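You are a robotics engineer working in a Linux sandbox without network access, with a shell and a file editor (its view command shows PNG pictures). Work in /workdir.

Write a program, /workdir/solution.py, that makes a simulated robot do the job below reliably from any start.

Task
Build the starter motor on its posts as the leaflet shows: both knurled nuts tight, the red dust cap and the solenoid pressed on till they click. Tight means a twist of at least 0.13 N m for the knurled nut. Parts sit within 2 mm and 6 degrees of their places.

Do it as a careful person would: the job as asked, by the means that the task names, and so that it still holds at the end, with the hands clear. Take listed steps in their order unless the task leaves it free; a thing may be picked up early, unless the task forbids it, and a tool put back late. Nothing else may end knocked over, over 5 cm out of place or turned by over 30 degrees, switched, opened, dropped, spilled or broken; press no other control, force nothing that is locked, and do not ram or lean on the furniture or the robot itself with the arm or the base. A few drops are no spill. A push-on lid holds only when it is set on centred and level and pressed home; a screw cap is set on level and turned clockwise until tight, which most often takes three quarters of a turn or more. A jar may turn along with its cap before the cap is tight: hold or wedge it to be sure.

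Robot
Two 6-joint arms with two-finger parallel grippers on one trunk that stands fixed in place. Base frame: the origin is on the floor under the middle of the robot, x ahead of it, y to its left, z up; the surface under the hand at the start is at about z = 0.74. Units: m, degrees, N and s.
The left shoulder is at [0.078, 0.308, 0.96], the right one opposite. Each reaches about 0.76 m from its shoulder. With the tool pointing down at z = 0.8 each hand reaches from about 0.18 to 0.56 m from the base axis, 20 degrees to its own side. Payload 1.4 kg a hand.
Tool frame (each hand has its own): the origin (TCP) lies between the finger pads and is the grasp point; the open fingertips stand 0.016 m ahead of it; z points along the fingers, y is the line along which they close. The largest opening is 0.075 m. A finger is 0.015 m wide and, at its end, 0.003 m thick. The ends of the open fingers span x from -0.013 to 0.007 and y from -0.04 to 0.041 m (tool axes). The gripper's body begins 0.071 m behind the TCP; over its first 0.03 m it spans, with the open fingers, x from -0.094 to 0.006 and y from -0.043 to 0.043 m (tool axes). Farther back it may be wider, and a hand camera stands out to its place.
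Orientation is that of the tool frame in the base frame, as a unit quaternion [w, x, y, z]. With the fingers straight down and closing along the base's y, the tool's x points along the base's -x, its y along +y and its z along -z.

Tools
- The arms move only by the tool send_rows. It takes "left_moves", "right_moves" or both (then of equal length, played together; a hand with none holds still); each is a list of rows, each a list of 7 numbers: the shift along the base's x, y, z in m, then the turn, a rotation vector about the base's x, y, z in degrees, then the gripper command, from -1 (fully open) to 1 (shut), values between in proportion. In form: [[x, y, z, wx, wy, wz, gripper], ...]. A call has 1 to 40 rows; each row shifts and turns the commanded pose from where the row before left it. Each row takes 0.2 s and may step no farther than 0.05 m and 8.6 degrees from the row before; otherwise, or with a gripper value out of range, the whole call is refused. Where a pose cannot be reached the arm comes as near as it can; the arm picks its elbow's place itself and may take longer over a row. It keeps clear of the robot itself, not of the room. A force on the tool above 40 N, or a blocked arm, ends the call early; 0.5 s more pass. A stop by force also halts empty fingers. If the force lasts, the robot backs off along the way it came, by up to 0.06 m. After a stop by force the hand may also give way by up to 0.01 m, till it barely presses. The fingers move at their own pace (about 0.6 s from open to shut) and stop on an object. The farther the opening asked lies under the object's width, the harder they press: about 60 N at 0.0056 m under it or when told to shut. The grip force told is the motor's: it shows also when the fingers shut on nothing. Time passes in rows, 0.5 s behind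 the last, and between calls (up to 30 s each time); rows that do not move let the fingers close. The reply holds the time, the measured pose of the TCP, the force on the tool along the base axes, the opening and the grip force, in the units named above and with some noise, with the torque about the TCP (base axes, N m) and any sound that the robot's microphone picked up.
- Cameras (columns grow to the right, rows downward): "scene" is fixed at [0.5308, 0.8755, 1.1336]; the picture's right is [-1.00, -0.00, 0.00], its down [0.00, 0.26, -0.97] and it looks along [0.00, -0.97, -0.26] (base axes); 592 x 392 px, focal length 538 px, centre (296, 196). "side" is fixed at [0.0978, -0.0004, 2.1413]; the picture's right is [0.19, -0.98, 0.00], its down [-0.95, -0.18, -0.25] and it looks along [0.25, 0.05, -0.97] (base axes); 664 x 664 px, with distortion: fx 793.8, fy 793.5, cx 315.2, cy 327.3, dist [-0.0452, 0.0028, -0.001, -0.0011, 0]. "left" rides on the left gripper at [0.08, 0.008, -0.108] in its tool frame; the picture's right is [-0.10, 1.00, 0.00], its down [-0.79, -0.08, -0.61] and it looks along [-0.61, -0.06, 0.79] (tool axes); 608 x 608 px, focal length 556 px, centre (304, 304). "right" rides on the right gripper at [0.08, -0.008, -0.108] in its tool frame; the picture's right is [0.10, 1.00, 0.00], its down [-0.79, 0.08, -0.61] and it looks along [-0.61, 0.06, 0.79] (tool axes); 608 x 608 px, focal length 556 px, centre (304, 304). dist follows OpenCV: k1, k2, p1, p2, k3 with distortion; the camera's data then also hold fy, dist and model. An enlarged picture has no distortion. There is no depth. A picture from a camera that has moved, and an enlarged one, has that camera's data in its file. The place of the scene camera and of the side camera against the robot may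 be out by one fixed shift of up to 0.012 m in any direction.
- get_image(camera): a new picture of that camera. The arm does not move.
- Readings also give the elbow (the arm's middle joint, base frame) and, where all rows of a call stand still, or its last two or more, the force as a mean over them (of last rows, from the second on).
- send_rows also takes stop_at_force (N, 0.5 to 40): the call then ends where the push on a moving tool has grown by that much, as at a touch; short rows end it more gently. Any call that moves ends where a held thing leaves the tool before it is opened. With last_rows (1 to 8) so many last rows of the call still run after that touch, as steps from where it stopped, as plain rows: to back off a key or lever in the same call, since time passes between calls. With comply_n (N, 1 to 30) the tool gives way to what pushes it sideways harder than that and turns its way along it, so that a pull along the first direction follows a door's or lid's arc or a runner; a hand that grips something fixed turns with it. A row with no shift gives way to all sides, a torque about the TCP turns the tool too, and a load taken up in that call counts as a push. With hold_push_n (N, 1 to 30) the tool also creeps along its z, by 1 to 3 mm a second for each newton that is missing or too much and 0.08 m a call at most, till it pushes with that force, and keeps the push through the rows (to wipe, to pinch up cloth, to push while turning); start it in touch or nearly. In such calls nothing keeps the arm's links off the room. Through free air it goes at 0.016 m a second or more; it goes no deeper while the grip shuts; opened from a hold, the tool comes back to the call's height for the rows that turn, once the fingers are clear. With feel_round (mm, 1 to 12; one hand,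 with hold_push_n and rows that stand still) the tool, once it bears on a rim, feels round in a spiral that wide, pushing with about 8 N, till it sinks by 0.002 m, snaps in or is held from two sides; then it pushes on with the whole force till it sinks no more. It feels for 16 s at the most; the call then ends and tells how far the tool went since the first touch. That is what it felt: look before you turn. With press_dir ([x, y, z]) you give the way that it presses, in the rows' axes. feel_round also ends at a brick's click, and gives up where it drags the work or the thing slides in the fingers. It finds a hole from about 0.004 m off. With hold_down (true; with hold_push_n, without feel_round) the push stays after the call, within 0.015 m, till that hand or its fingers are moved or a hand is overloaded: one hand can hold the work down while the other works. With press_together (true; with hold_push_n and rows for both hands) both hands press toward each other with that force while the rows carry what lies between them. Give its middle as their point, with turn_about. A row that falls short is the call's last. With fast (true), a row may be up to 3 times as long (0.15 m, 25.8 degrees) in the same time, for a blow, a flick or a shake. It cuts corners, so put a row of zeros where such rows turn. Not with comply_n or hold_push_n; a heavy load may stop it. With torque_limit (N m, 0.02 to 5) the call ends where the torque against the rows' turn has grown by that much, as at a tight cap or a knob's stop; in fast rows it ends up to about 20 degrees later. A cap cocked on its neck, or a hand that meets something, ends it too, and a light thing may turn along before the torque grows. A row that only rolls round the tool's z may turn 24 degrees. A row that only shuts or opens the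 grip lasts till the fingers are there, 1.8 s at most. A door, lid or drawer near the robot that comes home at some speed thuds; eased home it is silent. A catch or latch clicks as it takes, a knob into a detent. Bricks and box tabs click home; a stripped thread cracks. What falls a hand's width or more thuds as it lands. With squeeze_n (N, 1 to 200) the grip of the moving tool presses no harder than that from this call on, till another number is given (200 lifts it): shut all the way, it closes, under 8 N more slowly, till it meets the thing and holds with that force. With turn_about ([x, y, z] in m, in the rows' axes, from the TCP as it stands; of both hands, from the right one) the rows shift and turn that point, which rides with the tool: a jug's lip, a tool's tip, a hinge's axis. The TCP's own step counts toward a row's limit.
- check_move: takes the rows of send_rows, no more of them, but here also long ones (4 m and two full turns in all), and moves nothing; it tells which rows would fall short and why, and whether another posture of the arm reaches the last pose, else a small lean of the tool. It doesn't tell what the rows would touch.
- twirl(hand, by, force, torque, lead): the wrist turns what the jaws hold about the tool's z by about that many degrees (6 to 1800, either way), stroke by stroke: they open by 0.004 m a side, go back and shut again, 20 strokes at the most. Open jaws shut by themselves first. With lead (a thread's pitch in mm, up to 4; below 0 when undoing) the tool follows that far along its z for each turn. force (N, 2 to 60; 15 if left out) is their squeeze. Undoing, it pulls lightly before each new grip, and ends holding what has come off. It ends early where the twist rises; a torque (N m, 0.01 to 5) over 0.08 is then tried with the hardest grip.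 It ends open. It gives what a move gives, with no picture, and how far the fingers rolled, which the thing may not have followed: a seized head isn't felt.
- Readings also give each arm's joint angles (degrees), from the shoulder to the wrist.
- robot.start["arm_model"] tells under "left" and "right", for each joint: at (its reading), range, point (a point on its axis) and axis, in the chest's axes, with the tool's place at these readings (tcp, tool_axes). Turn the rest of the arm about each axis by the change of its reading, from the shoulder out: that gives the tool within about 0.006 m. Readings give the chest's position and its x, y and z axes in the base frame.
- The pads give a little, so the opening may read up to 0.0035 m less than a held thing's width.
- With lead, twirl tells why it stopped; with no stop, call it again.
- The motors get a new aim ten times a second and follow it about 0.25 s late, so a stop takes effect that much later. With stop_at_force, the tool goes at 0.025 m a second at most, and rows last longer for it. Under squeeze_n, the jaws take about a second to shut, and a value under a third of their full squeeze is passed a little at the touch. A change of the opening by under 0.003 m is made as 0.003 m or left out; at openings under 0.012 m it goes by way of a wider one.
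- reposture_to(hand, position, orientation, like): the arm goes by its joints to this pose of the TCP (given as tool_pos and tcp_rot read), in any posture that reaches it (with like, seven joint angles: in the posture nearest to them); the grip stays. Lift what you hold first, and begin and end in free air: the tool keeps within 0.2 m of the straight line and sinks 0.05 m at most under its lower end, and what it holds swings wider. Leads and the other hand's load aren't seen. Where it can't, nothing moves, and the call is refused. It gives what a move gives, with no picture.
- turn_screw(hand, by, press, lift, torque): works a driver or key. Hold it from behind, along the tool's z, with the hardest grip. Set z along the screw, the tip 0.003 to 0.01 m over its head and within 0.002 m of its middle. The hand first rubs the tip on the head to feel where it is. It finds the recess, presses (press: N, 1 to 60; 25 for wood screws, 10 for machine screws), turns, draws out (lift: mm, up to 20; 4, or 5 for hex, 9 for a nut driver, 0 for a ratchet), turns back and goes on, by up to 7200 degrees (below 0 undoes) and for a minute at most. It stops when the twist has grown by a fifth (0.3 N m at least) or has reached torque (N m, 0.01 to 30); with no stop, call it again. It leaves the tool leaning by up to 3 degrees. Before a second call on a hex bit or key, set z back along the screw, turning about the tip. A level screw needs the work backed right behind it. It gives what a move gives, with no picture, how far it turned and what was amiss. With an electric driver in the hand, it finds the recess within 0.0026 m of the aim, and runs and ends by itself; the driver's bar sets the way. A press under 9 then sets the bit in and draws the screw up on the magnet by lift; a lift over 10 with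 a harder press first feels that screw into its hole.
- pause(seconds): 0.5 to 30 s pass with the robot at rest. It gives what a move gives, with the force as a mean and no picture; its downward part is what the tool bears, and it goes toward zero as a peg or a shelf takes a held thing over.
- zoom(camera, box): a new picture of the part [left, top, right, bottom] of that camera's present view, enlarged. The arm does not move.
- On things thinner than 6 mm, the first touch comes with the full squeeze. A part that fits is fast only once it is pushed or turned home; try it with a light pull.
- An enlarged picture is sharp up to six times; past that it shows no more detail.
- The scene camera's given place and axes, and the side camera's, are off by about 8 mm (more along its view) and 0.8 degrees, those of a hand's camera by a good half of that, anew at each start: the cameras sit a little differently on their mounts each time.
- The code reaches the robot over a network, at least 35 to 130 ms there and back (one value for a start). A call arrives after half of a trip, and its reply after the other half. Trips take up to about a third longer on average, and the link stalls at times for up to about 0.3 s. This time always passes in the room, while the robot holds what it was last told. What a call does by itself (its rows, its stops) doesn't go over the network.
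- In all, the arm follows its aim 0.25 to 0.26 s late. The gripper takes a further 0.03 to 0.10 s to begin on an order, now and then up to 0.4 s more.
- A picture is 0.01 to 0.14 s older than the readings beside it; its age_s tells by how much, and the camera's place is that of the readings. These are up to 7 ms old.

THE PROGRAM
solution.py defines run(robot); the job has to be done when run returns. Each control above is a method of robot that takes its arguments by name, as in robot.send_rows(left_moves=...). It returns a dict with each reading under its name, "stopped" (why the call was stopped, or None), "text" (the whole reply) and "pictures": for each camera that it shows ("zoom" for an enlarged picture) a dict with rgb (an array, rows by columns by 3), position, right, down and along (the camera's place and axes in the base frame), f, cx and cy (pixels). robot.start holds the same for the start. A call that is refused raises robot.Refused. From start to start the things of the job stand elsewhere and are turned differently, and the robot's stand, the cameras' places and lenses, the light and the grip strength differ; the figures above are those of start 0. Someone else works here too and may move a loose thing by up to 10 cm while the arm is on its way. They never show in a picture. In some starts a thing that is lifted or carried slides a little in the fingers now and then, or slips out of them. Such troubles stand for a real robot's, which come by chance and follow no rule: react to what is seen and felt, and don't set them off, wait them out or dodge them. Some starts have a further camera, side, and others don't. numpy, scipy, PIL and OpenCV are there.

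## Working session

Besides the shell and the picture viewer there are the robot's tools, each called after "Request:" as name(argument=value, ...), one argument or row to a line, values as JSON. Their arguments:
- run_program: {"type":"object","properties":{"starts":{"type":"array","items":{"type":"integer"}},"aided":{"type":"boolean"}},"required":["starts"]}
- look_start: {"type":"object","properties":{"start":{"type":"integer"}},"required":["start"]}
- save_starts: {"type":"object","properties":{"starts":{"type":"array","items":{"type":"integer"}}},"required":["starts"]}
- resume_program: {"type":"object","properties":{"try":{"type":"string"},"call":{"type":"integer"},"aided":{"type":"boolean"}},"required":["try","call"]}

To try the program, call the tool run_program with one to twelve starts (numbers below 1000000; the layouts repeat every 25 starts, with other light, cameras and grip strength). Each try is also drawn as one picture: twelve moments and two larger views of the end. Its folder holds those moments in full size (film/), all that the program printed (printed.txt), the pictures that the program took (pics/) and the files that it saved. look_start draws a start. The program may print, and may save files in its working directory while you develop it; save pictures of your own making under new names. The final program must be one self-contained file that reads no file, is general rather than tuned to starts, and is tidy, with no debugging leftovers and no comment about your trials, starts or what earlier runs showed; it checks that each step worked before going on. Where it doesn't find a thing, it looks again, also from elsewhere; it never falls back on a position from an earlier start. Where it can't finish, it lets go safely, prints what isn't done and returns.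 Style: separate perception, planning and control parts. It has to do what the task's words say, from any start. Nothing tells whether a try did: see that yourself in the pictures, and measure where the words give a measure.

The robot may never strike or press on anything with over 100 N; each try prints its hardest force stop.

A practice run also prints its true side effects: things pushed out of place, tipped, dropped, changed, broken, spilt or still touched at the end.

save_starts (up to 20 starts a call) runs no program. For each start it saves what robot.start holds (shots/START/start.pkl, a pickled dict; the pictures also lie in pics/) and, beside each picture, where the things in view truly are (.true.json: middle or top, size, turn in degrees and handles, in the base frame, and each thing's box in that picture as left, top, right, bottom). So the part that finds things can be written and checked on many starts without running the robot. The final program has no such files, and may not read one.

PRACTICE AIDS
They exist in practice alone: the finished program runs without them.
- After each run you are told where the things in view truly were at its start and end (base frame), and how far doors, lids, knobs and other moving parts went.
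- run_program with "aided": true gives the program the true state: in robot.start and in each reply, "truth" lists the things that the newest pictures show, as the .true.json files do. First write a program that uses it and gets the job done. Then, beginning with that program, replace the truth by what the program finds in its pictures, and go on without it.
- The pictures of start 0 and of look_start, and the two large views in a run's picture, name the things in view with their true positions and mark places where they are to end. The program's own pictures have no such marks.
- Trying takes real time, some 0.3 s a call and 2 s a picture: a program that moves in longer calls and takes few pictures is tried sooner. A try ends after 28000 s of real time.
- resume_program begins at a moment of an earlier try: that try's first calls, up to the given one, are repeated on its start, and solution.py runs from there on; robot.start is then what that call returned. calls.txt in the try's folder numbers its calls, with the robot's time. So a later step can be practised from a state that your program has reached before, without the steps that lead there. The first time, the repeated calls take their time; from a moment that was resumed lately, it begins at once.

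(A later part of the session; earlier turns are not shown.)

```bash
cd /workdir; cat src/g_world.py; cat dev/devjob.py; cat scratch/t_route.py; cat scratch/rt_all.sh
```

```text
from b_kinematics import *
from d_parts import *

ROOMY = 14 * MM
LOOSELY_SEATED = (PINION, FORK, CARRIER, PLANET, ARMATURE, PLUNGER, SPRING)
MOUNT = Shape([box(20, 130, -420, 420, 780, 838, "black")]
              + [Tube(65, 838, 1010, "black", at=(60, k * 300)) for k in (-1, 1)])


class Thing:
    """A part, where it was last seen."""

    def __init__(self, kind, T, score=1.0):
        self.kind, self.T, self.score = kind, T, score

    @property
    def body(self):
        return self.kind.shape, self.T

    @property
    def middle(self):
        return apply(self.T, self.kind.shape.middle)


class World:
    """What is known of the work place, in the base frame."""

    def __init__(self, bench):
        self.bench = bench
        self.loose, self.built, self.leaflet, self.unseen, self.failed_tools = [], [], None, [], []
        self._shape = [], HOUSING

    @property
    def fixtures(self):
        return [(HOLDERS, self.bench)] + [(LEAFLET, self.leaflet)] * (self.leaflet is not None) + self.unseen

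    @property
    def board(self):
        return apply(self.bench, BOARD_MIDDLE)[:2]

    @property
    def board_top(self):
        return self.bench[2, 3] + BOARD_MIDDLE[2]

    def on_board(self, points, beyond=0.0):
        return (np.abs((points[..., :2] - self.board) @ self.bench[:2, :2]) < BOARD_HALF + beyond).all(-1)

    def ground(self, points, beyond=0.0):
        return self.board_top - BOARD_THICKNESS * ~self.on_board(points, beyond)

    def on_motor(self, thing):
        x, y, z = apply(inv(self.bench), thing.middle) / MM
        return abs(x) < 65 and -85 < y < 35 and z > 25

    def slide_board(self, bench):
        """Moves the board, with all that stands on it, so that the bench comes to a new pose."""
        change = bench @ inv(self.bench)
        for thing in self.loose:
            if self.on_board(thing.middle):
                thing.T = change @ thing.T
        self.bench = bench

    def motor(self, without=None):
        return [(HOUSING, self.bench)] + [(thing.kind.shape, self.bench @ thing.T) for thing in self.built if thing is not without]

    def built_part(self, kind):
        return next(thing for thing in self.built if thing.kind is kind)

    def drift(self, step, height):
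        """How far the base of a step has taken the step's axis sideways, at a height (mm)."""
        if step.base is None:
            return np.zeros(3)
        ideal = seat_pose(next(s for s in STEPS if s.kind is step.base))
        point = np.r_[step.seat[:2], height] * MM
        return self.bench[:3, :3] @ (apply(self.built_part(step.base).T @ inv(ideal), point) - point) * [1, 1, 0]

    def seat(self, step):
        return shifted(self.bench @ seat_pose(step), self.drift(step, step.seat[2]) * step.gates[-1].on_base)

    def motor_shape(self, without=None):
        """The housing and what is built on it, less the parts that sit loosely, as one shape in the bench frame."""
        firm = [thing for thing in self.built if thing.kind not in LOOSELY_SEATED and thing is not without]
        key = [thing.T.tobytes() for thing in firm]
        if self._shape[0] != key:
            solids = [solid.placed(upright(thing.T, thing.kind.shape.middle)) for thing in firm for solid in thing.kind.shape.solids]
            self._shape = key, Shape(HOUSING.solids + solids, slot=SLOT)
        return self._shape[1]

    def bodies(self, without=None):
        return self.motor(without) + [thing.body for thing in self.loose if thing is not without] + self.fixtures


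def box_distance(*sides):
    outside = np.sqrt(sum(np.maximum(side, 0) ** 2 for side in sides))
    return outside + np.minimum(functools.reduce(np.maximum, sides), 0)


def gripper_distance(points, shut, opened):
    """Distance of points (tool frame) from the gripper, with all that its fingers sweep between two openings."""
    x, y, z = points[..., 0] / MM, np.abs(points[..., 1]) / MM, points[..., 2] / MM
    front, back, thick = (np.interp(z, FINGER_SECTIONS[::-1, 0], FINGER_SECTIONS[::-1, k]) for k in (1, 2, 3))
    finger = box_distance(np.maximum(x - front, 0.75 * (back - x)),
                          np.maximum(shut / MM / 2 - y, y - opened / MM / 2 - thick), np.abs(z + 27.5) - 43.5)
    body = box_distance(np.abs(x + 44) - 51, y - 46, np.abs(z + 82.5) - 17.5)
    motor = box_distance(np.hypot(x + 44, y) - 31, np.abs(z + 150) - 55)
    camera = np.minimum(box_distance(np.hypot(x - 87, z + 122) - 17, y - 22),
                        box_distance(np.abs(x - 30) - 50, y - 12, np.abs(z + 125) - 7))
    sway = 0.028 * np.clip(5 - z, 0, 150)
    return (np.minimum(np.minimum(finger, body), np.minimum(motor, camera)) - sway) * MM


def finger_rims():
    """Points along the edges of the end of a finger, its pad at y = 0."""
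    z = np.array([16, 13.5, 11, 8, 5.5, 1, -4, -9, -14.5, -25, -36, -51.5, -71])
    front, back, thick = (np.interp(z, FINGER_SECTIONS[::-1, 0], FINGER_SECTIONS[::-1, k]) for k in (1, 2, 3))
    return np.vstack([np.c_[x, y, z] for x in (front, back) for y in (0 * z, thick)] + [[0, 0, 16], [0, 2.7, 16]]) * MM


FINGER_RIMS = finger_rims()
BODY_CORNERS = np.array([(x, k * y, z) for k in (-1, 0, 1) for x, y, z in (
    (7, 46, -65), (-95, 46, -65), (-95, 46, -100), (89, 22, -105), (104, 22, -120), (85, 22, -139), (-44, 31, -200),
    (-75, 0, -200), (-13, 0, -200))]) * MM


def gripper_points(widths):
    """Corners and edges of the gripper at several openings, (n, m, 3)."""
    finger = FINGER_RIMS + np.multiply.outer(widths / 2, EY)[:, None]
    return np.concatenate([finger, finger * [1, -1, 1], np.broadcast_to(BODY_CORNERS, (len(widths), *BODY_CORNERS.shape))], 1)


def transformed(poses, points):
    return points @ poses[:, :3, :3].transpose(0, 2, 1) + poses[:, None, :3, 3]


def localized(poses, points):
    return (points - poses[:, None, :3, 3]) @ poses[:, :3, :3]


def ground_clearance(world, tools, opened):
    opened, room = np.broadcast_to(opened, len(tools)), np.zeros(len(tools))
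    for rows in np.array_split(np.arange(len(tools)), len(tools) // 500 + 1):
        points = transformed(tools[rows], gripper_points(opened[rows]))
        room[rows] = (points[..., 2] - world.ground(points, 4 * MM)).min(1)
    return room


class Obstacles:
    """Bodies, each a (shape, pose), that a hand has to keep clear of."""

    def __init__(self, bodies):
        self.bodies = bodies
        self.middles = np.array([apply(T, shape.middle) for shape, T in bodies])
        self.sizes = np.array([shape.radius for shape, _ in bodies])
        self.points = np.vstack([apply(T, shape.patches()[0]) for shape, T in bodies])
        self.radii = np.concatenate([shape.patches()[1] for shape, _ in bodies])
        self.owners = np.repeat(np.arange(len(bodies)), [len(shape.patches()[1]) for shape, _ in bodies])

    def clearance(self, tools, shut, opened, load=None, enough=ROOMY):
        """For each tool pose the least distance from the bodies, up to enough. load: shape and pose of what is held."""
        shut, opened = (np.broadcast_to(w, len(tools)) for w in (shut, opened))
        if len(tools) > 150:
            return np.concatenate([self.clearance(tools[k:k + 150], shut[k:k + 150], opened[k:k + 150], load, enough)
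                                   for k in range(0, len(tools), 150)])

        def distance(points, rows=slice(None)):
            local = localized(tools[rows], points)
            d = gripper_distance(local, shut[rows, None], opened[rows, None])
            return d if load is None else np.minimum(d, load[0].hull_distance(apply(inv(load[1]), local)))

        near = np.flatnonzero((distance(self.middles) < self.sizes + enough).any(0)[self.owners])
        rough = distance(self.points[near, 0])
        least = rough.min(1, initial=enough)
        rows, columns = np.nonzero((rough - self.radii[near] < least[:, None]) & (least[:, None] > -MM))
        fine = distance(self.points[near[columns]], rows).min(1)
        np.minimum.at(least, rows, fine)
        close = (fine < 4 * MM) & (least[rows] > -MM)
        rows, owners = rows[close], self.owners[near[columns[close]]]
        for owner in set(owners.tolist()):
            (shape, T), some = self.bodies[owner], np.unique(rows[owners == owner])
            rims = transformed(inv(T) @ tools[some], gripper_points(opened[some]))
            least[some] = np.minimum(least[some], shape.distance(rims.reshape(-1, 3)).reshape(len(some), -1).min(1))
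        return least


# The robot keeps these balls (x, y, z, radius in the tool frame) away from its trunk and its other arm.
HAND_BALLS = np.array([(x, k * y, z, r) for k in (-1, 1) for x, y, z, r in (
    (-62, 43, -73, 55), (-7, 37, -62, 51), (3, 27, 16, 36), (95, 10, -130, 27), (-45, 0, -150, 48))]) * MM


def trunk_gap(hand, tools):
    x, y, z = transformed(inv(ARM_STANDS[hand]) @ tools, HAND_BALLS[:, :3]).T
    return (box_distance(x - 0.139, np.abs(y) - 0.42, z - 0.87).T - HAND_BALLS[:, 3]).min(1)


def arm_balls(hand, q):
    """Centres and radii of balls that cover an arm."""
    tool, joints, _ = arm_chain(hand, q)
    links = np.vstack([np.linspace(joints[1], joints[2], 4), np.linspace(joints[2], joints[3], 5)[1:], joints[4]])
    return np.vstack([links, apply(tool, HAND_BALLS[:, :3])]), np.r_[np.full(len(links), 0.062), HAND_BALLS[:, 3]]


def ball_gap(a, b):
    return (np.linalg.norm(a[0][:, None] - b[0], axis=2) - a[1][:, None] - b[1]).min()
"""The job with notes and overlay pictures, for practice runs."""
import sys,os,time,pickle,traceback
for p in ('src','dev','tools'): sys.path.insert(0,'/workdir/'+p)
from p_job import *
import devnote
from montage import montage
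np.set_printoptions(precision=2,suppress=True,linewidth=200)
LOG=open('notes.txt','w')
def devlog(*w): print(*w,file=LOG,flush=True)
def draw(v,items,occ):
    im=(255*(v.rgb[:,:,::-1]/255.)**.75).astype(np.uint8).copy()
    for (sh,T),col in zip(items,((0,255,0),(255,0,255),(0,255,255))):
        P=seen_edges(sh,T,v,occ+[b for b in items if b[0] is not sh],most=1500)[0]
        for u in v.project(apply(T,P)): cv2.circle(im,(int((u[0]-.5)*16),int((u[1]-.5)*16)),10,col,-1,cv2.LINE_AA,4)
    return im
class DevJob(Job):
    count=0
    def __init__(self,robot):
        super().__init__(robot); devnote.HOOK[0]=self.note
    def note(self,tag,views=(),shapes=(),**kw):
        self.count+=1; out=[]
        for k,x in kw.items():
            if k=='fit': out.append('score %s n %s'%(x.scores,x.counts.astype(int)))
            elif k in('moved','miss','sd'): out.append('%s %s'%(k,np.r_[x[:3]/MM,np.degrees(x[3:])]))
            else: out.append('%s %s'%(k,x))
        devlog('%3d %.1f'%(self.count,self.rig.reply['t']),tag,*out)
        if views:
            os.makedirs('n',exist_ok=True)
            ims=[draw(v,[(sh,Ts[i]) for sh,Ts in shapes],[]) for i,v in enumerate(views)]
            cv2.imwrite('n/%03d_%s.jpg'%(self.count,tag.replace(' ','_')),np.hstack(ims),[1,88])
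            dump(self,'n/%03d.pkl'%self.count,views=list(views),shapes=[Ts for _,Ts in shapes])
BYNAME={k.name:k for k in KINDS}; BYNAME['starter armature']=ARMATURE
import copyreg
def kind_named(n): return BYNAME[n]
copyreg.pickle(Kind,lambda k:(kind_named,(k.name,)))
def unpack_view(d,jpg):
    v=View.__new__(View); v.__dict__=d; v.rgb=cv2.imdecode(jpg,1); v.paint_maps={}; v.hands=[]; v.__dict__.setdefault('balance',None); return v
copyreg.pickle(View,lambda v:(unpack_view,({k:x for k,x in v.__dict__.items() if k not in('rgb','store','paint_maps','hands')},cv2.imencode('.jpg',np.ascontiguousarray(v.rgb),[1,96,cv2.IMWRITE_JPEG_SAMPLING_FACTOR,cv2.IMWRITE_JPEG_SAMPLING_FACTOR_444])[1])))
def dump(job,name,**more):
    w=job.world; sh=w._shape; w._shape=(-1,None)
    pickle.dump(dict(world=w,arms=job.rig.arms,cal=job.calibration.__dict__,lenses={h:View(np.zeros((8,8,3),np.uint8),v.f,v.centre,v.camera) for h,v in job.sight.lenses.items()},reply={k:v for k,v in job.rig.reply.items() if k!='pictures'},count=job.count,
        balances=job.sight.balances,table=job.scout.table,last_seen=job.last_seen,nuts_tight=job.nuts_tight,**more),open(name,'wb')); w._shape=sh
def restore(name,robot=None):
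    d=pickle.load(open(name,'rb')); job=DevJob.__new__(DevJob); job.robot=robot; job.count=d['count']
    for v in d['lenses'].values(): v.rgb=np.zeros((608,608,3),np.uint8); v.size=np.array([608,608])
    job.calibration=Calibration.__new__(Calibration); job.calibration.__dict__=d['cal']; job.calibration.adopt(job.calibration.state)
    job.rig=Rig.__new__(Rig); job.rig.__dict__.update(robot=robot,calibration=job.calibration,reply=d['reply'],arms=d['arms'],heard='')
    job.world=d['world']; job.sight=Sight.__new__(Sight); job.sight.__dict__.update(robot=robot,rig=job.rig,calibration=job.calibration,lenses=d['lenses'],world=job.world,balances=d.get('balances',{}))
    job.mover=Mover(job.rig,job.calibration,job.world); devnote.HOOK[0]=job.note; job.scout=Scout(job); job.scout.table=d.get('table'); job.last_seen=d.get('last_seen',{}); job.nuts_tight=d.get('nuts_tight',False)
    for k,x in World(np.eye(4)).__dict__.items(): job.world.__dict__.setdefault(k,x)
    for v in d.get('views',()): v.hands=job.sight.hands(v.posture.hand)
    job.saved=d; return job
class Counting:
    """wraps the robot, counts calls"""
    def __init__(s,robot,n=0): s._r=robot; s.start=robot.start; s.Refused=robot.Refused; s.n=n; s.real=0; s.log=[]; s.job=None
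    def __getattr__(s,k):
        f=getattr(s._r,k)
        def g(**kw):
            t=time.time(); r=f(**kw); s.n+=1; s.real+=time.time()-t; s.last=r
            s.log.append(dict(n=s.n,real=time.time()-t,call=k,kw=kw,reply={a:b for a,b in r.items() if a not in('pictures','truth')},postures=s.job and {h:a.posture for h,a in s.job.rig.arms.items()},aims=s.job and {h:(a.aim.copy(),a.way.copy()) for h,a in s.job.rig.arms.items()}))
            return r
        return g
def drive(robot,state=None,last=18,patch=None):
    """state: None (from the start) or a pkl to restore"""
    import resource
    t0=time.time(); robot=Counting(robot)
    if state:
        job=restore(state,robot); robot.n=job.saved['call']; job.rig.take_reply(robot.start)
        for h in HANDS: job.rig.resync(h)
    else: job=DevJob(robot)
    robot.job=job
    def stamp(tag):
        dump(job,f'{tag}.pkl',call=robot.n); devlog('STEP',tag,'call',robot.n,'t %.0f real %.0f in calls %.0f cpu %.0f MB %d'%(job.rig.reply['t'],time.time()-t0,robot.real,time.process_time(),resource.getrusage(0).ru_maxrss//1000))
    class Enough(Exception): pass
    def build(step):
        i=len(job.world.built); stamp(f's{i}')
        if i>=last: raise Enough
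        Job.build(job,step)
    def tighten(): stamp('nuts'); Job.tighten(job)
    def find(kinds,area):
        V=job.scout.views; before=list(job.world.loose); ok=Scout.find(job.scout,kinds,area); loose=job.world.loose; job.world.loose=before
        dump(job,'find%03d.pkl'%job.count,views=V,kinds=kinds,area=area); job.world.loose=loose
        devlog('FOUND',', '.join('%s %.2f %s t%.0f'%(t.kind.name,t.score,(t.middle/MM).round().astype(int),angle_between(t.T[:3,2],EZ)) for t in loose if t not in before)); return ok
    job.build,job.tighten,job.scout.find=build,tighten,find
    try:
        if patch: patch(job)
        try:
            if not state: job.prepare()
            job.assemble(); devlog('DONE')
        except Stuck as trouble: devlog('GAVE UP',trouble,job.left_to_do()[:1]); dump(job,'crash.pkl',call=robot.n)
        job.stand_clear()
    except Enough: pass
    except Exception:
        devlog('CRASH',traceback.format_exc()); dump(job,'crash.pkl',call=robot.n)
    stamp('end'); pickle.dump(robot.log,open('log.pkl','wb'))
import glob,json
def views_of_run(run,cal):
    """all hand-camera pictures of a run (not resumed) with poses by a calibration"""
    d='/workdir/runs/'+run; L=pickle.load(open(d+'/log.pkl','rb')); files=[f for f in sorted(glob.glob(d+'/pics/*.png')) if '/000_' not in f]; out=[]; last=None
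    for e in L:
        if e['call'] in('get_image','zoom'):
            f=files.pop(0); j=json.load(open(f[:-4]+'.json')); h=e['kw']['camera']
            if h not in HANDS: continue
            p=e.get('postures',{}).get(h) or Posture(h,joint_reading(last,h),0)
            v=View(cv2.imread(f)[:,:,::-1].copy(),j['f'],(j['cx'],j['cy']),cal.camera(p)); v.posture=p; v.width=last[h+'_width']; v.file=f; out.append(v)
        elif 'left_width' in e['reply']: last=e['reply']
    return out
"""plans all steps on surveyed worlds: t_route.py S[:kind] ..."""
import sys; sys.path.insert(0,'/workdir/dev')
import os; os.chdir('/workdir/scratch')
from devjob import *
def load(s):
    if os.path.exists(f'w{s}.pkl'): return restore(f'w{s}.pkl').world
    job=restore(f'survey{s}.pkl'); d=pickle.load(open(f'world{s}.pkl','rb')); w=job.world; w.leaflet=d['leaflet']; w.loose=[Thing(BYNAME[n],T) for n,T in d['things']]; return w
def upto(w,kind):
    for st in STEPS:
        if st.kind is kind: return st,next(t for t in w.loose if t.kind is kind)
        w.loose.remove(next(t for t in w.loose if t.kind is st.kind)); w.built.append(Thing(st.kind,seat_pose(st)))
if __name__=='__main__':
  for s in sys.argv[1:]:
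    s,_,only=s.partition(':'); w=load(int(s)); out=[]; t00=time.time()
    for st in STEPS:
        th=next((t for t in w.loose if t.kind is st.kind),None); t0=time.time()
        if th is not None:
            txt=st.kind.name.split()[-1 if st.kind in(CARRIER,FRAME,BRACKET,NUT,PLUNGER,SPRING,FORK,CAP) else 0][:5]+'(%d,%d t%.0f):'%(*th.middle[:2]/MM,angle_between(th.T[:3,2],EZ)); n=0
            while n<5 and only in st.kind.name:
                tr,cost=next_transfer(Site(Setting(w,th),th.T),st); n+=1
                if not tr: txt+='NONE'; break
                txt+='%s%.1f'%(tr.hand[0],tr.cost)+'*'*(tr.source.grips is not grips_of(st.kind))
                if tr.target.step: break
                th.T=come_to_rest(w,th.kind,tr.target.T); txt+='>'
            if n and (n>1+(st.kind is PLANET) or not tr or tr.cost>4+2*(st.kind is PLANET) or only or '*' in txt): out.append(txt+' %.0fs'%(time.time()-t0))
            w.loose.remove(th)
        w.built.append(Thing(st.kind,seat_pose(st)))
    import resource; print(resource.getrusage(0).ru_maxrss//1000,"MB",end=" "); print(s,(w.bench[:2,3]/MM).round(),'%.0fs'%(time.time()-t00),' | '.join(out),flush=True)
export OMP_NUM_THREADS=1; python3 t_route.py ${1:-0 1 2 3 4 5} > a.txt 2>&1 & python3 t_route.py ${2:-6 7 9 10 14 15} > b.txt 2>&1; wait; cat a.txt b.txt
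```

```bash
cd /workdir; cat src/j_arms.py; cat src/m_mover.py
```

```text
from f_calibration import *
from i_routes import *

FRICTION = np.array([0.16, 0.48, 0.36, 0.25, 0.28, 0.22])
STIFFNESS = np.radians([75, 70, 75, 10.5, 10.5, 10.5])
STEP_SCATTER = np.array([0.16, 0.10, 0.11, 0.10, 0.09, 0.08])
BLOCKING_STRAIN = np.array([1.3, 1.8, 2.0, 4.0, 3.5, 3.0])
JOINT_SETS = np.array(list(itertools.product((False, True), repeat=6))[1:])
SHOULDER_JOINT = np.eye(6)[1]


class Stuck(Exception):
    """Something that was tried did not work out."""


class Lost(Stuck):
    """A part has left the hand or the place where it was."""

    def __init__(self, kind, where, how):
        super().__init__(f"the {kind.name} {how}")
        self.kind, self.where = kind, where


def grip_value(opening):
    return float(np.clip(1 - 2 * opening / FULL_OPENING, -1, 1))


class Arm:
    """One arm: what it was told, what it reads, and what it holds.

    Each joint trails its aim by a bias and by its friction, on the side given by way. The orders sent lie beyond
    the aims by what the joints give under a force: the load's weight, less any push. lash tells on which side of its
    play the first joint lies. fix takes the calibrated tool pose to the true one as last seen near here. exit lists
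    the points through which the tool gets back into free air."""

    def __init__(self, hand, reply):
        self.hand, self.grip, self.load = hand, -1.0, None
        self.q = joint_reading(reply, hand)
        self.aim, self.told, self.way = self.q.copy(), self.q.copy(), np.zeros(6)
        self.bias, self.friction = np.zeros(6), FRICTION.copy()
        self.lash, self.fix, self.push, self.astray, self.exit = 0.0, np.eye(4), 0.0, False, []
        self.free_twists = []
        self.read(reply)

    def read(self, reply, passing=()):
        q = joint_reading(reply, self.hand)
        first = [self.q[0], *(p[0] for p in passing if abs(p[0] - q[0]) > 0.8), q[0]]
        for change in np.diff(first):
            self.lash = float(np.clip(self.lash + change * (abs(change) > 0.04) / USUAL_PLAY, -1, 1))
        self.q, self.width = q, reply[self.hand + "_width"]

    def hold(self, load):
        self.load, self.push, self.bias = load, 0.0, self.bias * (self.weight < 0.3)

    @property
    def weight(self):
        return self.load.kind.grams * 9.81e-3 if self.load else 0.0

    @property
    def posture(self):
        return Posture(self.hand, self.q, self.lash)

    @property
    def strain(self):
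        """By how many degrees each joint is held back from its aim, beyond what is usual."""
        return self.aim - self.q - self.bias - self.way * self.friction

    @property
    def blocked(self):
        return bool((np.abs(self.strain) > BLOCKING_STRAIN).any())

    def learn_trail(self, before):
        """Learns from how the joints have come to rest after a move through free air."""
        surprise = np.clip(self.strain, -0.8, 0.8) * (np.abs(self.q - before) > 0.15)
        self.bias = np.clip(self.bias + 0.3 * surprise, -1.5, 1.5)
        self.friction = np.clip(self.friction + 0.17 * surprise * self.way, 0.5 * FRICTION, 2.2 * FRICTION)

    def give(self, q, force):
        """By how many degrees the joints give way to a force on the middle of what the hand holds."""
        point = apply(arm_chain(self.hand, q)[0], self.load.middle if self.load else EZ * 0.012)
        return np.degrees(force @ jacobian(self.hand, q, point)[:3]) / STIFFNESS

    def order_for(self, aim):
        return aim + self.give(aim, EZ * (self.weight - self.push))

    def slack_aim(self):
        """An aim that urges the joints on less, so that a jolt leaves the arm where it is."""
        way, self.way = self.way, np.zeros(6)
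        return self.aim - way * 0.7 * FRICTION

    def aims_along(self, joints):
        """Aims that take the joints through some angles. Joints that needn't move keep their aims."""
        aim, anchor, aims = self.aim.copy(), self.q.copy(), []
        for q in joints:
            moved = np.abs(q - anchor) > 0.1
            self.way[moved], anchor[moved] = np.sign(q - anchor)[moved], q[moved]
            aim[moved] = (q + self.bias + self.way * self.friction)[moved]
            aims.append(aim.copy())
        return aims

    def aim_after(self, step):
        """The aim for a small step of some joints. A joint that goes on the same way is always urged further."""
        way = np.sign(step)
        change = self.q + step + self.bias + way * self.friction - self.aim
        change = way * np.maximum(way * change, np.maximum(0.6 * np.abs(step), 0.12))
        self.way = np.where(step != 0, way, self.way)
        return self.aim + change


class Rig:
    """Moves the arms, in true coordinates."""

    def __init__(self, robot, calibration):
        self.robot, self.calibration, self.reply = robot, calibration, robot.start
        self.arms, self.heard = {hand: Arm(hand, robot.start) for hand in HANDS}, ""

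    def tool(self, hand):
        arm = self.arms[hand]
        return arm.fix @ self.calibration.tool(arm.posture)

    def joints(self, hand):
        return self.arms[hand].q + self.calibration.offsets(hand, self.arms[hand].q)

    def readings_at(self, hand, joints, lash=0.0):
        return np.array([q - self.calibration.offsets(hand, q, lash) for q in joints])

    def bodies(self, hand):
        """A hand as shapes, with what it holds."""
        arm, tool = self.arms[hand], self.tool(hand)
        held = [(arm.load.kind.shape, tool @ arm.load.T)] if arm.load else []
        return gripper_bodies(tool, arm.width) + held

    def take_reply(self, reply, aims=None):
        self.reply = reply
        for hand, arm in self.arms.items():
            arm.read(reply, (aims or {}).get(hand, ()))

    def rebase(self, hand):
        arm = self.arms[hand]
        arm.told, arm.way, arm.push, arm.astray = arm.q.copy(), np.zeros(6), 0.0, True
        arm.aim = arm.q - arm.give(arm.q, EZ * arm.weight)

    def resync(self, hand):
        """Gives an arm in free air its order anew, whole, after a move that fell short left that order in doubt."""
        arm = self.arms[hand]
        arm.aim, arm.way = arm.q.copy(), np.zeros(6)
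        order = arm.order_for(arm.aim)
        tool = arm_chain(hand, order, AS_READ)[0]
        try:
            self.take_reply(self.robot.reposture_to(hand=hand, position=tool[:3, 3].tolist(), like=np.insert(order, 2, 0).tolist(),
                                                    orientation=np.roll(Rotation.from_matrix(tool[:3, :3]).as_quat(), 1).tolist()))
            arm.told, arm.bias, arm.astray = order, np.zeros(6), False
        except self.robot.Refused:
            arm.aim = arm.told - arm.give(arm.q, EZ * arm.weight)

    def play(self, aims, pace=1.0, rest=0, free=False, grip=None, **options):
        """Takes the arms through their lists of aims together.

        rest is the number of still rows after the move, and grip their grip; free says that nothing is touched."""
        before = {hand: self.arms[hand].q for hand in aims}
        rows = {}
        for hand, corners in aims.items():
            arm = self.arms[hand]
            tools, orders = [arm_chain(hand, arm.told)[0]], [arm.order_for(aim) for aim in corners]
            for a, b in zip([arm.told, *orders], orders):
                tools += joint_steps(hand, a, b, 0.048 * pace, 8.4 * pace)[1]
            tools = inv(ARM_STANDS[hand]) @ np.array(tools)
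            rows[hand] = [[*(b[:3, 3] - a[:3, 3]).tolist(), *np.degrees(rotvec(b[:3, :3] @ a[:3, :3].T)).tolist(), arm.grip]
                          for a, b in zip(tools, tools[1:])]
            arm.aim, arm.told = corners[-1], orders[-1]
        count = max(map(len, rows.values())) + rest
        for hand in rows:
            self.arms[hand].grip = self.arms[hand].grip if grip is None else grip
            rows[hand] += [[0.0] * 6 + [self.arms[hand].grip]] * (count - len(rows[hand]))
        for first in range(0, count, 40):
            reply = self.robot.send_rows(**{hand + "_moves": rows[hand][first:first + 40] for hand in rows}, **options)
            trouble = reply["stopped"] or ("out of reach" in reply["text"] and "a pose was out of reach")
            self.heard += reply.get("heard") or ""
            self.take_reply(reply, aims if trouble or first + 40 >= count else None)
            for hand, arm in self.arms.items():
                lost = arm.load if arm.load and arm.width < max(0.35 * arm.load.width, arm.load.width - 9 * MM) else None
                if lost or (hand in aims and arm.load and "left the tool" in str(trouble)):
                    lost, arm.load = arm.load, None
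                    self.rebase(hand)
                    raise Lost(lost.kind, apply(self.tool(hand), lost.middle), "has left the hand")
            if trouble:
                for hand in aims:
                    self.rebase(hand)
                note("stopped", text=[line for line in reply["text"].split("\n") if "stopped" in line or "out of reach" in line])
                raise Stuck("a move was cut short")
        for hand in aims if free else ():
            if not self.arms[hand].blocked:
                self.arms[hand].learn_trail(before[hand])

    def travel(self, paths, pace=1.0):
        """Follows paths of true joint angles through free air."""
        for hand in paths:
            self.arms[hand].fix, self.arms[hand].exit = np.eye(4), []
            if self.arms[hand].astray:
                self.resync(hand)
        self.play({hand: self.arms[hand].aims_along(self.readings_at(hand, path)) for hand, path in paths.items()}, pace, rest=2, free=True)

    def motor_angles(self, hand, tools):
        """The readings at which the tool is at some true poses."""
        arm = self.arms[hand]
        joints = solve_joints(hand, inv(arm.fix) @ np.array(tools))[0]
        lash = np.clip(arm.lash + (joints[-1, 0] - self.joints(hand)[0]) / USUAL_PLAY, -1, 1)
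        return np.clip(self.readings_at(hand, joints, lash), JOINT_LOW - 1, JOINT_HIGH + 1)

    def follow(self, hand, tools, **options):
        self.play({hand: self.arms[hand].aims_along(self.motor_angles(hand, tools))}, **options)

    def go_straight(self, hand, goal, stride=0.02, **options):
        """Moves the tool along a line, by a stride a row."""
        start = self.tool(hand)
        distance, angle = gap(start, goal)
        shares = np.linspace(0, 1, int(max(distance / stride, angle / 6)) + 2)[1:]
        self.follow(hand, [blend(start, goal, s) for s in shares], **options)

    def step_joints(self, hand, step, **options):
        self.play({hand: [self.arms[hand].aim_after(step)]}, **options)

    def miss(self, hand, goal, point, tolerances):
        """How far a point of the tool is from where a goal pose has it, and the tool's turn, in tolerances."""
        tool = self.tool(hand)
        return motion_between(tool, goal, apply(tool, point)) / in_metres(tolerances)

    def is_within(self, hand, goal, point, tolerances):
        x, y, z, *turns = self.miss(hand, goal, point, tolerances)
        return max(math.hypot(x, y), abs(z), np.linalg.norm(turns)) < 1

    def settle(self, hand, goal, point, tolerances, tries=5):
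        """Brings the tool to a pose within tolerances (mm and degrees, base axes), moving as few joints as it can."""
        for _ in range(tries):
            if self.is_within(hand, goal, point, tolerances):
                return True
            arm = self.arms[hand]
            rates = jacobian(hand, self.joints(hand), apply(self.calibration.tool(arm.posture), point))
            step = surest_step(rates / in_metres(tolerances)[:, None], self.miss(hand, goal, point, tolerances), arm.way)
            self.step_joints(hand, step, rest=1 + int(np.abs(step).max() > 0.6), free=True)
            if arm.blocked:
                note("blocked", strain=arm.strain)
                raise Stuck("the hand has met something")
        return self.is_within(hand, goal, point, tolerances)

    def set_opening(self, hand, opening):
        self.arms[hand].grip = grip_value(opening)
        self.play({hand: [self.arms[hand].aim]})

    def let_go(self, hand, opening):
        arm = self.arms[hand]
        arm.hold(None)
        arm.grip = grip_value(opening)
        self.play({hand: [arm.slack_aim()]}, rest=1)

    def shut(self, hand, squeeze):
        self.play({hand: [self.arms[hand].slack_aim()]}, rest=1, grip=1.0, squeeze_n=squeeze)


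def in_metres(tolerances):
    return np.r_[np.array(tolerances[:3]) * MM, np.radians(tolerances[3:])]


def surest_step(rates, miss, way):
    """The step of the joints that is likeliest to end near the goal, given how each joint that moves will scatter."""
    options = []
    for joints in JOINT_SETS:
        used, step = rates[:, joints], np.zeros(6)
        step[joints] = np.linalg.solve(used.T @ used + 0.3 * np.eye(joints.sum()), used.T @ miss)
        scatter = rates * joints * (STEP_SCATTER + 0.04 * (step * way <= 0) + 0.04 * np.abs(step))
        spread, left = scatter @ scatter.T + 0.25 * np.eye(6), miss - rates @ step
        if np.abs(step[joints]).min() > 0.06 or joints.all():
            options.append((left @ np.linalg.solve(spread, left) + np.linalg.slogdet(spread)[1], step))
    return min(options, key=lambda option: option[0])[1]
from l_survey import *

PARKED = {hand: pose(leaning_tool(10 * SIDE[hand], 10), (0.3, 0.42 * SIDE[hand], 1.04)) for hand in HANDS}


class Mover:
    """Takes the arms through free air."""

    def __init__(self, rig, calibration, world):
        self.rig, self.calibration, self.world = rig, calibration, world

    def traveller(self, hand, opening=None, sweep=()):
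        """sweep lists poses that the other hand is going to take."""
        arm, rival = self.rig.arms[hand], other(hand)
        balls = [arm_balls(rival, q) for q in [self.rig.joints(rival), *(solve_joints(rival, sweep)[0] if len(sweep) else ())]]
        return Traveller(self.world, hand, arm.width if opening is None else opening, arm.load and arm.load.body,
                         tuple(map(np.concatenate, zip(*balls))))

    def set_opening(self, hand, opening):
        """Opens or shuts an empty hand, after lifting it to where there is room for that."""
        rig = self.rig
        if abs(rig.arms[hand].width - opening) > 2 * MM:
            traveller, here = self.traveller(hand), rig.joints(hand)
            widths = sorted((rig.arms[hand].width, opening))
            for joints in [here] + [traveller.lifted(here, up) for up in (0.03, 0.06, 0.1, 0.15)]:
                if traveller.obstacles.clearance(arm_chain(hand, joints)[0][None], *widths)[0] > 7 * MM:
                    break
            if joints is not here:
                self.go(hand, joints)
            rig.set_opening(hand, opening)

    def rise(self, hand):
        """Lifts a hand well above the table, and parks it."""
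        traveller, here = self.traveller(hand), self.rig.joints(hand)
        up = self.world.board_top + 0.16 - self.rig.tool(hand)[2, 3]
        if up > 0.02:
            above = traveller.lifted(here, up)
            if traveller.room(arm_chain(hand, above)[0][None])[0] > 12 * MM:
                self.go(hand, above)
        self.park(hand)

    def park(self, hand):
        if gap(self.rig.tool(hand), PARKED[hand])[0] > 0.03:
            self.go(hand, solve_joints(hand, PARKED[hand])[0][0], make_room=False)

    def go(self, hand, joints, opening=None, make_room=True):
        """Takes an arm to some joint angles, parking the other if that is in the way."""
        if opening is not None:
            self.set_opening(hand, opening)
        traveller = self.traveller(hand)
        crowded = make_room and traveller.arm_gap(joints) < ARM_MARGIN + 30 * MM
        path = None if crowded else traveller.path(self.rig.joints(hand), joints)
        if path is None and make_room:
            self.park(other(hand))
            path = self.traveller(hand).path(self.rig.joints(hand), joints)
        if path is None:
            raise Stuck("there is no clear way")
        self.rig.travel({hand: path[0]}, path[1] * (0.6 if self.rig.arms[hand].load else 1))

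    def go_to(self, hand, tool, opening=None):
        joints, margin = solve_joints(hand, tool)
        if margin[0] < -3:
            raise Stuck("a pose is out of reach")
        self.go(hand, np.clip(joints[0], JOINT_LOW + 3, JOINT_HIGH - 3), opening)

    def make_room(self, hand, sweep):
        """Parks the other arm if it is near any of some poses that a hand is going to take."""
        traveller = self.traveller(hand)
        if min(map(traveller.arm_gap, solve_joints(hand, sweep)[0])) < ARM_MARGIN + 10 * MM:
            self.park(other(hand))

    def look_from(self, hand, points, distances, preference, occluders=(), sweep=()):
        """Takes a hand's camera to where it sees some points. Tells whether there is such a place."""
        choices = looking_tools(self.calibration.mount(hand), distances)
        joints = best_viewpoint(self.traveller(hand, FULL_OPENING, sweep), choices, points, occluders, preference,
                                self.rig.joints(hand))
        if joints is None:
            return False
        self.go(hand, joints, FULL_OPENING, make_room=False)
        return True

    def watch(self, hand, points, tool, sweep):
        """Brings the other hand's camera to where it sees some points from the side while a hand works at them."""
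        own = unit(points.mean(0) - apply(tool, self.calibration.mount(hand)[:3, 3]))

        def preference(lines):
            length = np.linalg.norm(lines, axis=1)
            return 1.5 * (lines @ own / length) ** 2 + 1.5 * np.abs(lines[:, 2] / length + 0.55) + 4 * length

        occluders = gripper_bodies(tool, self.rig.arms[hand].width) + [(CAMERA_BODY, tool)] + self.world.motor()
        try:
            if self.look_from(other(hand), points, (0.22, 0.26, 0.31, 0.37), preference, occluders, sweep):
                return [hand, other(hand)]
        except Stuck:
            self.back_out(other(hand))
        self.make_room(hand, sweep)
        return [hand]

    def back_out(self, hand):
        """Takes a hand back into free air after something has gone wrong."""
        rig, arm = self.rig, self.rig.arms[hand]
        arm.push, points, arm.exit = 0.0, arm.exit, []
        if not points and self.traveller(hand).room(rig.tool(hand)[None])[0] < 6 * MM:
            points = [rig.tool(hand)[:3, 3] + EZ * 0.04]
        for point in points:
            try:
                rig.go_straight(hand, pose(rig.tool(hand)[:3, :3], point), 0.008, rest=1)
            except Lost:
                raise
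            except Stuck:
                continue
```

```bash
cd /workdir; cat src/o_insertion.py
```

```text
from n_handling import *


class Insertion(Placing):
    """Takes a held part down onto its seat, watched by both hands' cameras. Heights are in mm above the board."""

    def __init__(self, job, transfer):
        super().__init__(job, transfer)
        self.step = self.site.step
        self.gate = self.step.gates[0]
        self.last = self.step.seat[2] + self.give.lift / MM
        self.watchers, self.steady = [self.hand], False

    @property
    def seat(self):
        """The seat, right under the middle of the tight spot that is next."""
        drift = self.world.drift(self.step, self.gate.height + self.gate.lead)
        return shifted(self.world.bench @ seat_pose(self.step), drift * self.gate.on_base)

    def tool_at(self, height):
        return raised(self.tool_for(self.seat), EZ * (height - self.step.seat[2]) * MM)

    def offset(self, lead=0):
        """Where a point on the part's axis is: its miss across, and the height of the foot."""
        point = apply(inv(self.seat) @ self.tool @ self.load.T, EZ * lead * MM) / MM
        return point + EZ * (self.step.seat[2] - lead)

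    @property
    def height(self):
        return self.offset()[2]

    def point(self, height):
        return self.seat[:3, 3] + EZ * (height - self.step.seat[2]) * MM

    def look(self, height):
        """Measures the part against the motor."""
        views, load = self.sight.motor_views(self.watchers, self.point(height)), self.load
        fit = self.sight.measure_load(self.hand, views, self.steady)
        if self.step.base:
            self.sight.measure_built(self.world.built_part(self.step.base), views)
        note("load", views, [(load.kind.shape, fit.seen_at), (self.world.motor_shape(), [self.world.bench] * 2)], fit=fit,
             anchors=np.array([v.anchor_score for v in views]), moved=motion_between(self.tool @ load.T, fit.T, fit.T[:3, 3]))
        if not any(view.anchored for view in views):
            raise Stuck("the motor can't be made out")
        if fit.score > 0.35:
            load.T, load.score, self.steady = inv(self.tool) @ fit.T, fit.score, True

    def check_way(self):
        """Makes sure that the hand still has room on the way down, with the part lying in it as it does."""
        tools = np.array([self.tool_at(height) for height in np.linspace(self.gate.height + 3, self.last, 5)])
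        width = self.load.width
        if self.site.others.clearance(tools, width, width, enough=MM).min() < -1.2 * MM or solve_joints(self.hand, tools)[1].min() < 1.5:
            raise Stuck(f"the {self.load.kind.name} has shifted in the hand")

    def align(self, above, aside):
        """Brings the part to a height over the next tight spot, so placed that the shoulder alone will swing it in."""
        height, lead, play, _ = self.gate
        rig, hand, dropped = self.rig, self.hand, self.last > height + 1
        if self.height > above + 10:
            rig.go_straight(hand, self.tool_at(above + 5), 0.008, rest=2, free=True)
        across = max((0.45 if dropped else 0.55) * play, 0.35)
        tolerances = across, across, min(above - height - 1, 1.6), 2.0, 2.0, 1.5 if self.step.kind.period else 10
        for attempt in range(4 if dropped else 3):
            self.look(height + lead)
            self.check_way()
            sink = jacobian(hand, rig.joints(hand), self.point(height + lead))[:3, 1]
            goal = raised(self.tool_at(above), (sink / sink[2] * [1, 1, 0] * (above - height) * (not dropped) + aside) * MM)
            point = apply(self.load.T, EZ * lead * MM)
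            note("miss", miss=rig.miss(hand, goal, point, tolerances) * in_metres(tolerances), foot=self.offset(lead))
            if rig.is_within(hand, goal, point, np.multiply(tolerances, 1.25 + 0.15 * attempt)):
                break
            rig.settle(hand, goal, point, tolerances, 7 if dropped else 5)

    def swing_down(self, depth, strain=0.7):
        """Lowers the part with the shoulder alone, until it is at a depth or bears on something."""
        rig, arm = self.rig, self.arm
        for _ in range(5):
            sink = jacobian(self.hand, rig.joints(self.hand), self.point(self.height))[2, 1]
            if self.height < depth + 1 or (arm.way[1] > 0 and arm.strain[1] > strain):
                break
            rig.step_joints(self.hand, SHOULDER_JOINT * min(self.height - depth, 6) * MM / -sink, rest=1)
            note("swing", foot=self.offset(), strain=arm.strain)
        return self.height < depth + 1.4

    def wiggle(self, push, radius):
        """Bears down lightly and circles about the seat's axis."""
        self.arm.push, centre = push, self.tool_at(self.height)
        circle = [raised(centre, heading(a) * radius * MM * min(a / 270, 1, (900 - a) / 180)) for a in range(45, 901, 45)]
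        self.rig.follow(self.hand, circle, rest=1)
        self.arm.push = 0.0
        note("wiggle", foot=self.offset(), strain=self.arm.strain)

    def enter(self, gate, depth):
        """Takes the part through a tight spot, feeling round for it where it does not go in at once."""
        self.gate = gate
        above = max(np.clip(self.height, gate.height + 2, gate.height + 3), self.last)
        for attempt, aside in enumerate((0 * EX, 0 * EX, EY, -EY, -EX, EX)):
            self.align(above, aside * gate.play)
            if self.last > gate.height + 1 or self.goes_in(depth, attempt):
                return
            self.rig.go_straight(self.hand, self.tool_at(above + 1), 0.004, rest=1)
            self.steady = False
        raise Stuck(f"the {self.load.kind.name} does not go in")

    def goes_in(self, depth, attempt):
        if not self.swing_down(depth):
            self.wiggle(min(1.5 + attempt, 4), min(2 + 0.7 * attempt, 4))
        return self.height < depth + 1.4

    def lower(self):
        """Lets the part down where it is guided."""
        if self.last >= self.step.gates[-1].height - 2.5:
            return
        enough = self.last + (2.5 if self.give.lift else 1.0)
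        if self.height > enough + 3:
            self.rig.go_straight(self.hand, self.tool_at(self.last), 0.005, rest=1)
            note("down", foot=self.offset(), strain=self.arm.strain)
        for push in (1.5, 3):
            if self.height > enough and not self.swing_down(enough - 1.5):
                self.wiggle(push, 1.5)
        if self.height > max(self.last, self.step.seat[2] + self.step.slide) + 3.5:
            raise Stuck(f"the {self.load.kind.name} does not go down")

    def approach(self):
        hand, kind, first = self.hand, self.step.kind, self.gate.height
        hover, lowest = self.tool_at(first + 12), self.tool_at(self.last)
        sweep = np.array([raised(hover, self.give.carry), hover, lowest, raised(lowest, self.give.way)])
        self.mover.go_to(hand, sweep[0])
        self.mover.make_room(hand, sweep[:2])
        self.arm.exit = [tool[:3, 3] for tool in sweep[1::-1]]
        self.rig.go_straight(hand, hover, 0.012, rest=2, free=True)
        points = [heading(a) * kind.shape.girth + EZ * z for a in range(0, 360, 45) for z in (0.003, kind.height / 2)]
        self.watchers = self.mover.watch(hand, self.point(first + 3) + np.array(points), self.tool_at(first + 3), sweep)

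    def run(self):
        """Returns views of the seat after the hand has left it."""
        step = self.step
        self.approach()
        for gate, floor in zip(step.gates, [gate.height + 2 for gate in step.gates[1:]] + [self.last]):
            if self.height > gate.height - 1 and self.last < gate.height + 4:
                self.enter(gate, max(gate.height - 3.5, floor, self.last))
        self.lower()
        self.release(self.give.opening, self.give.way)
        return self.sight.motor_views(self.watchers, self.point(step.seat[2] + step.kind.height / MM))


class PlanetInsertion(Insertion):
    """A planet is taken down until it has caught its pin, or as far as the ring's rim lets the fingers go."""

    def __init__(self, job, transfer):
        super().__init__(job, transfer)
        self.rim, self.pin = (gate.height for gate in self.step.gates)
        self.last = self.pin - 2

    def check_way(self):
        if self.fingertips() < 0 or gap(self.tool_at(self.last), raised(self.planned, EZ * (self.last - self.step.seat[2]) * MM))[1] > 14:
            raise Stuck("the planet gear has shifted in the hand")

    def fingertips(self):
        return apply(inv(self.load.T), gripper_points(np.array([self.arm.width]))[0])[:, 2].min() / MM

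    def goes_in(self, depth, attempt):
        if self.swing_down(depth, strain=0.45):
            return True
        note("tips", tips=self.fingertips())
        if self.gate.height > self.pin or self.rim - self.fingertips() < self.pin - 1.2:
            return False
        self.look(self.pin)
        return math.hypot(*self.offset()[:2]) < 0.55 + 0.1 * attempt


class PressFit(Insertion):
    """A part that is pressed on till it clicks."""

    def goes_in(self, depth, attempt):
        if not self.swing_down(depth):
            self.wiggle(2 + attempt / 2, 2)
        return self.height < max(self.gate.height - 1.5, depth + 1.4)

    def lower(self):
        rig, hand, arm, seat = self.rig, self.hand, self.arm, self.step.seat[2]
        rig.heard = ""
        if self.height > seat + 10:
            rig.go_straight(hand, self.tool_at(seat + 6), 0.005, rest=1)
            note("down", foot=self.offset(), strain=arm.strain)
        self.swing_down(seat)
        if self.height > seat + 5:
            self.wiggle(3, 1.5)
        for push in range(3, 37, 3):
            before = self.offset()
            if "snap" in rig.heard:
                break
            if push == 18:
                rig.play({hand: [arm.aim]}, squeeze_n=max(self.load.kind.squeeze, 40))
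            arm.push = push
            rig.play({hand: [arm.aim]}, pace=0.2, rest=1)
            note("press", push=push, foot=self.offset(), strain=arm.strain, F=rig.reply[hand + "_wrist_force"], heard=rig.heard)
            if np.linalg.norm(self.offset() - before) > 9 or math.hypot(*self.offset()[:2]) > 4 + 0.15 * push:
                break
        arm.push = 0.0
        rig.play({hand: [arm.aim]}, pace=0.3, rest=1)
        if "snap" not in rig.heard:
            self.look(seat + 5)
            if self.height > seat + 0.7:
                raise Stuck(f"the {self.load.kind.name} has not clicked")


class NutInsertion(Insertion):
    """A nut is set on the end of its stud, where the thread begins."""

    THREAD = 164.5

    def goes_in(self, depth, attempt):
        if not self.swing_down(self.THREAD):
            self.wiggle(min(1.5 + attempt, 4), min(1.5 + 0.7 * attempt, 4))
        return self.height < self.THREAD + 2

    def lower(self):
        pass


INSERTIONS = {PLANET: PlanetInsertion, CAP: PressFit, SOLENOID: PressFit, NUT: NutInsertion}


class Tightening(Skill):
    """Turns a nut down its stud, in strokes about the stud's axis. Heights are in mm above the nut's seat."""

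    PITCH, CLEAR, TIGHT = 1.0, 0.15, 0.18

    def __init__(self, job, step, nut):
        self.seat, self.nut = job.world.seat(step), nut
        self.axis = np.r_[self.seat[:2, 3], job.world.board_top]
        plan = best_stroke(job.world, self.axis, nut)
        if plan is None:
            raise Stuck("there is no way to turn the nut")
        hand, self.stroke, self.entry = plan
        super().__init__(job, hand)
        self.watchers, self.height, self.at = [hand], 0.0, self.entry

    def tools(self, rows, lift=0.0):
        return raised(self.stroke[rows], np.multiply.outer(self.height + lift, EZ * MM))

    def look(self):
        views = self.sight.motor_views(self.watchers, apply(self.world.bench, self.nut.middle), without=self.nut)
        fit = self.sight.measure_nut(self.nut, views)
        note("nut", views, [(NUT.shape, fit.seen_at)], fit=fit, moved=motion_between(self.seat, fit.T, self.seat[:3, 3]), anchors=np.array([v.anchor_score for v in views]))
        if fit.score > 0.5 and any(view.anchored for view in views):
            self.height = (fit.T[2, 3] - self.seat[2, 3]) / MM
            self.nut.T = inv(self.world.bench) @ shifted(self.seat, EZ * self.height * MM)

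    def swing(self, to, lift=0.0, **options):
        """Turns the hand to a pose of the stroke, rising on the way by lift."""
        if to != self.at:
            rows = [*range(self.at, to, 4 if to > self.at else -4)[1:], to]
            self.rig.follow(self.hand, self.tools(rows, lift * (np.array(rows) != to)), pace=3.0, fast=True, rest=1, **options)
            self.at = to

    def take_hold(self, squeeze):
        self.swing(0, lift=3, free=True)
        self.rig.settle(self.hand, self.tools(0), EZ * 12 * MM, (2.2, 2.2, 1.3, 3, 3, 5), 4)
        self.rig.shut(self.hand, squeeze)
        if abs(self.arm.width - 16.6 * MM) > 2 * MM:
            raise Stuck("the grip has missed the nut")

    def turn(self, rows):
        """Turns the nut on by some poses of the stroke. Tells the twist there, beyond that of a nut that runs free."""
        to = min(self.at + rows, len(self.stroke) - 1)
        self.height -= (to - self.at) * STROKE_STEP / 360 * self.PITCH
        self.swing(to)
        twist = self.rig.reply[self.hand + "_torque"][2]
        note("turn", at=to, h=round(self.height, 2), w=self.arm.width, T=twist, s6=round(self.arm.strain[5], 2), heard=self.rig.heard)
        return twist - np.median(self.arm.free_twists or [0.04])

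    def let_go(self, look):
        self.rig.let_go(self.hand, NUT_OPENING)
        if look:
            self.swing(0, lift=3, free=True)
            self.look()

    def approach(self):
        above = raised(self.stroke[self.entry], EZ * NUT_HEADROOM)
        sweep = np.r_[self.stroke[::6], self.stroke[-1:], above[None]]
        self.mover.make_room(self.hand, sweep)
        self.mover.go_to(self.hand, above, NUT_OPENING)
        points = self.seat[:3, 3] + np.array([heading(a) * 10 + EZ * z for a in range(0, 360, 45) for z in (2, 11)]) * MM
        self.watchers = self.mover.watch(self.hand, points, self.stroke[0], sweep)
        self.look()
        self.rig.settle(self.hand, above, EZ * 12 * MM, (2.5, 2.5, 5, 3, 3, 5), 3)
        self.arm.exit = [above[:3, 3]]
        self.rig.go_straight(self.hand, self.tools(self.entry), 0.012, rest=2, free=True)

    def run_down(self):
        """Spins the nut in whole strokes with a light grip, until it is just clear of its seat."""
        seen = self.height
        for stroke in range(48):
            rows = int((self.height - self.CLEAR) / self.PITCH * 360 / STROKE_STEP)
            if rows < 12:
                return
            self.take_hold(10 + 5 * (stroke // 16))
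            self.turn(rows)
            self.arm.free_twists.append(self.rig.reply[self.hand + "_torque"][2])
            look = stroke % 4 == 3 or rows <= self.at
            self.let_go(look)
            if stroke % 12 == 11:
                if self.height > seen - 0.5:
                    break
                seen = self.height
        raise Stuck("the nut does not run down its stud")

    def pull_tight(self):
        """Turns the nut in short steps until the twist has risen, and then on until the jaws have slipped round it."""
        for stroke in range(8):
            self.take_hold(32 + 7 * (stroke // 3))
            twists = []
            while self.at < len(self.stroke) - 1 and max(twists[:-3], default=0) < self.TIGHT:
                twists.append(self.turn(3))
            self.let_go(look=True)
            if max(twists[:-2], default=0) >= self.TIGHT and self.height < 0.8:
                return
        raise Stuck("the nut does not get tight")

    def run(self, tight):
        self.approach()
        self.run_down()
        if tight:
            self.pull_tight()
        self.swing(self.entry, lift=3, free=True)
        self.rig.go_straight(self.hand, raised(self.stroke[self.entry], EZ * NUT_HEADROOM), 0.012)
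        self.arm.exit = []
```

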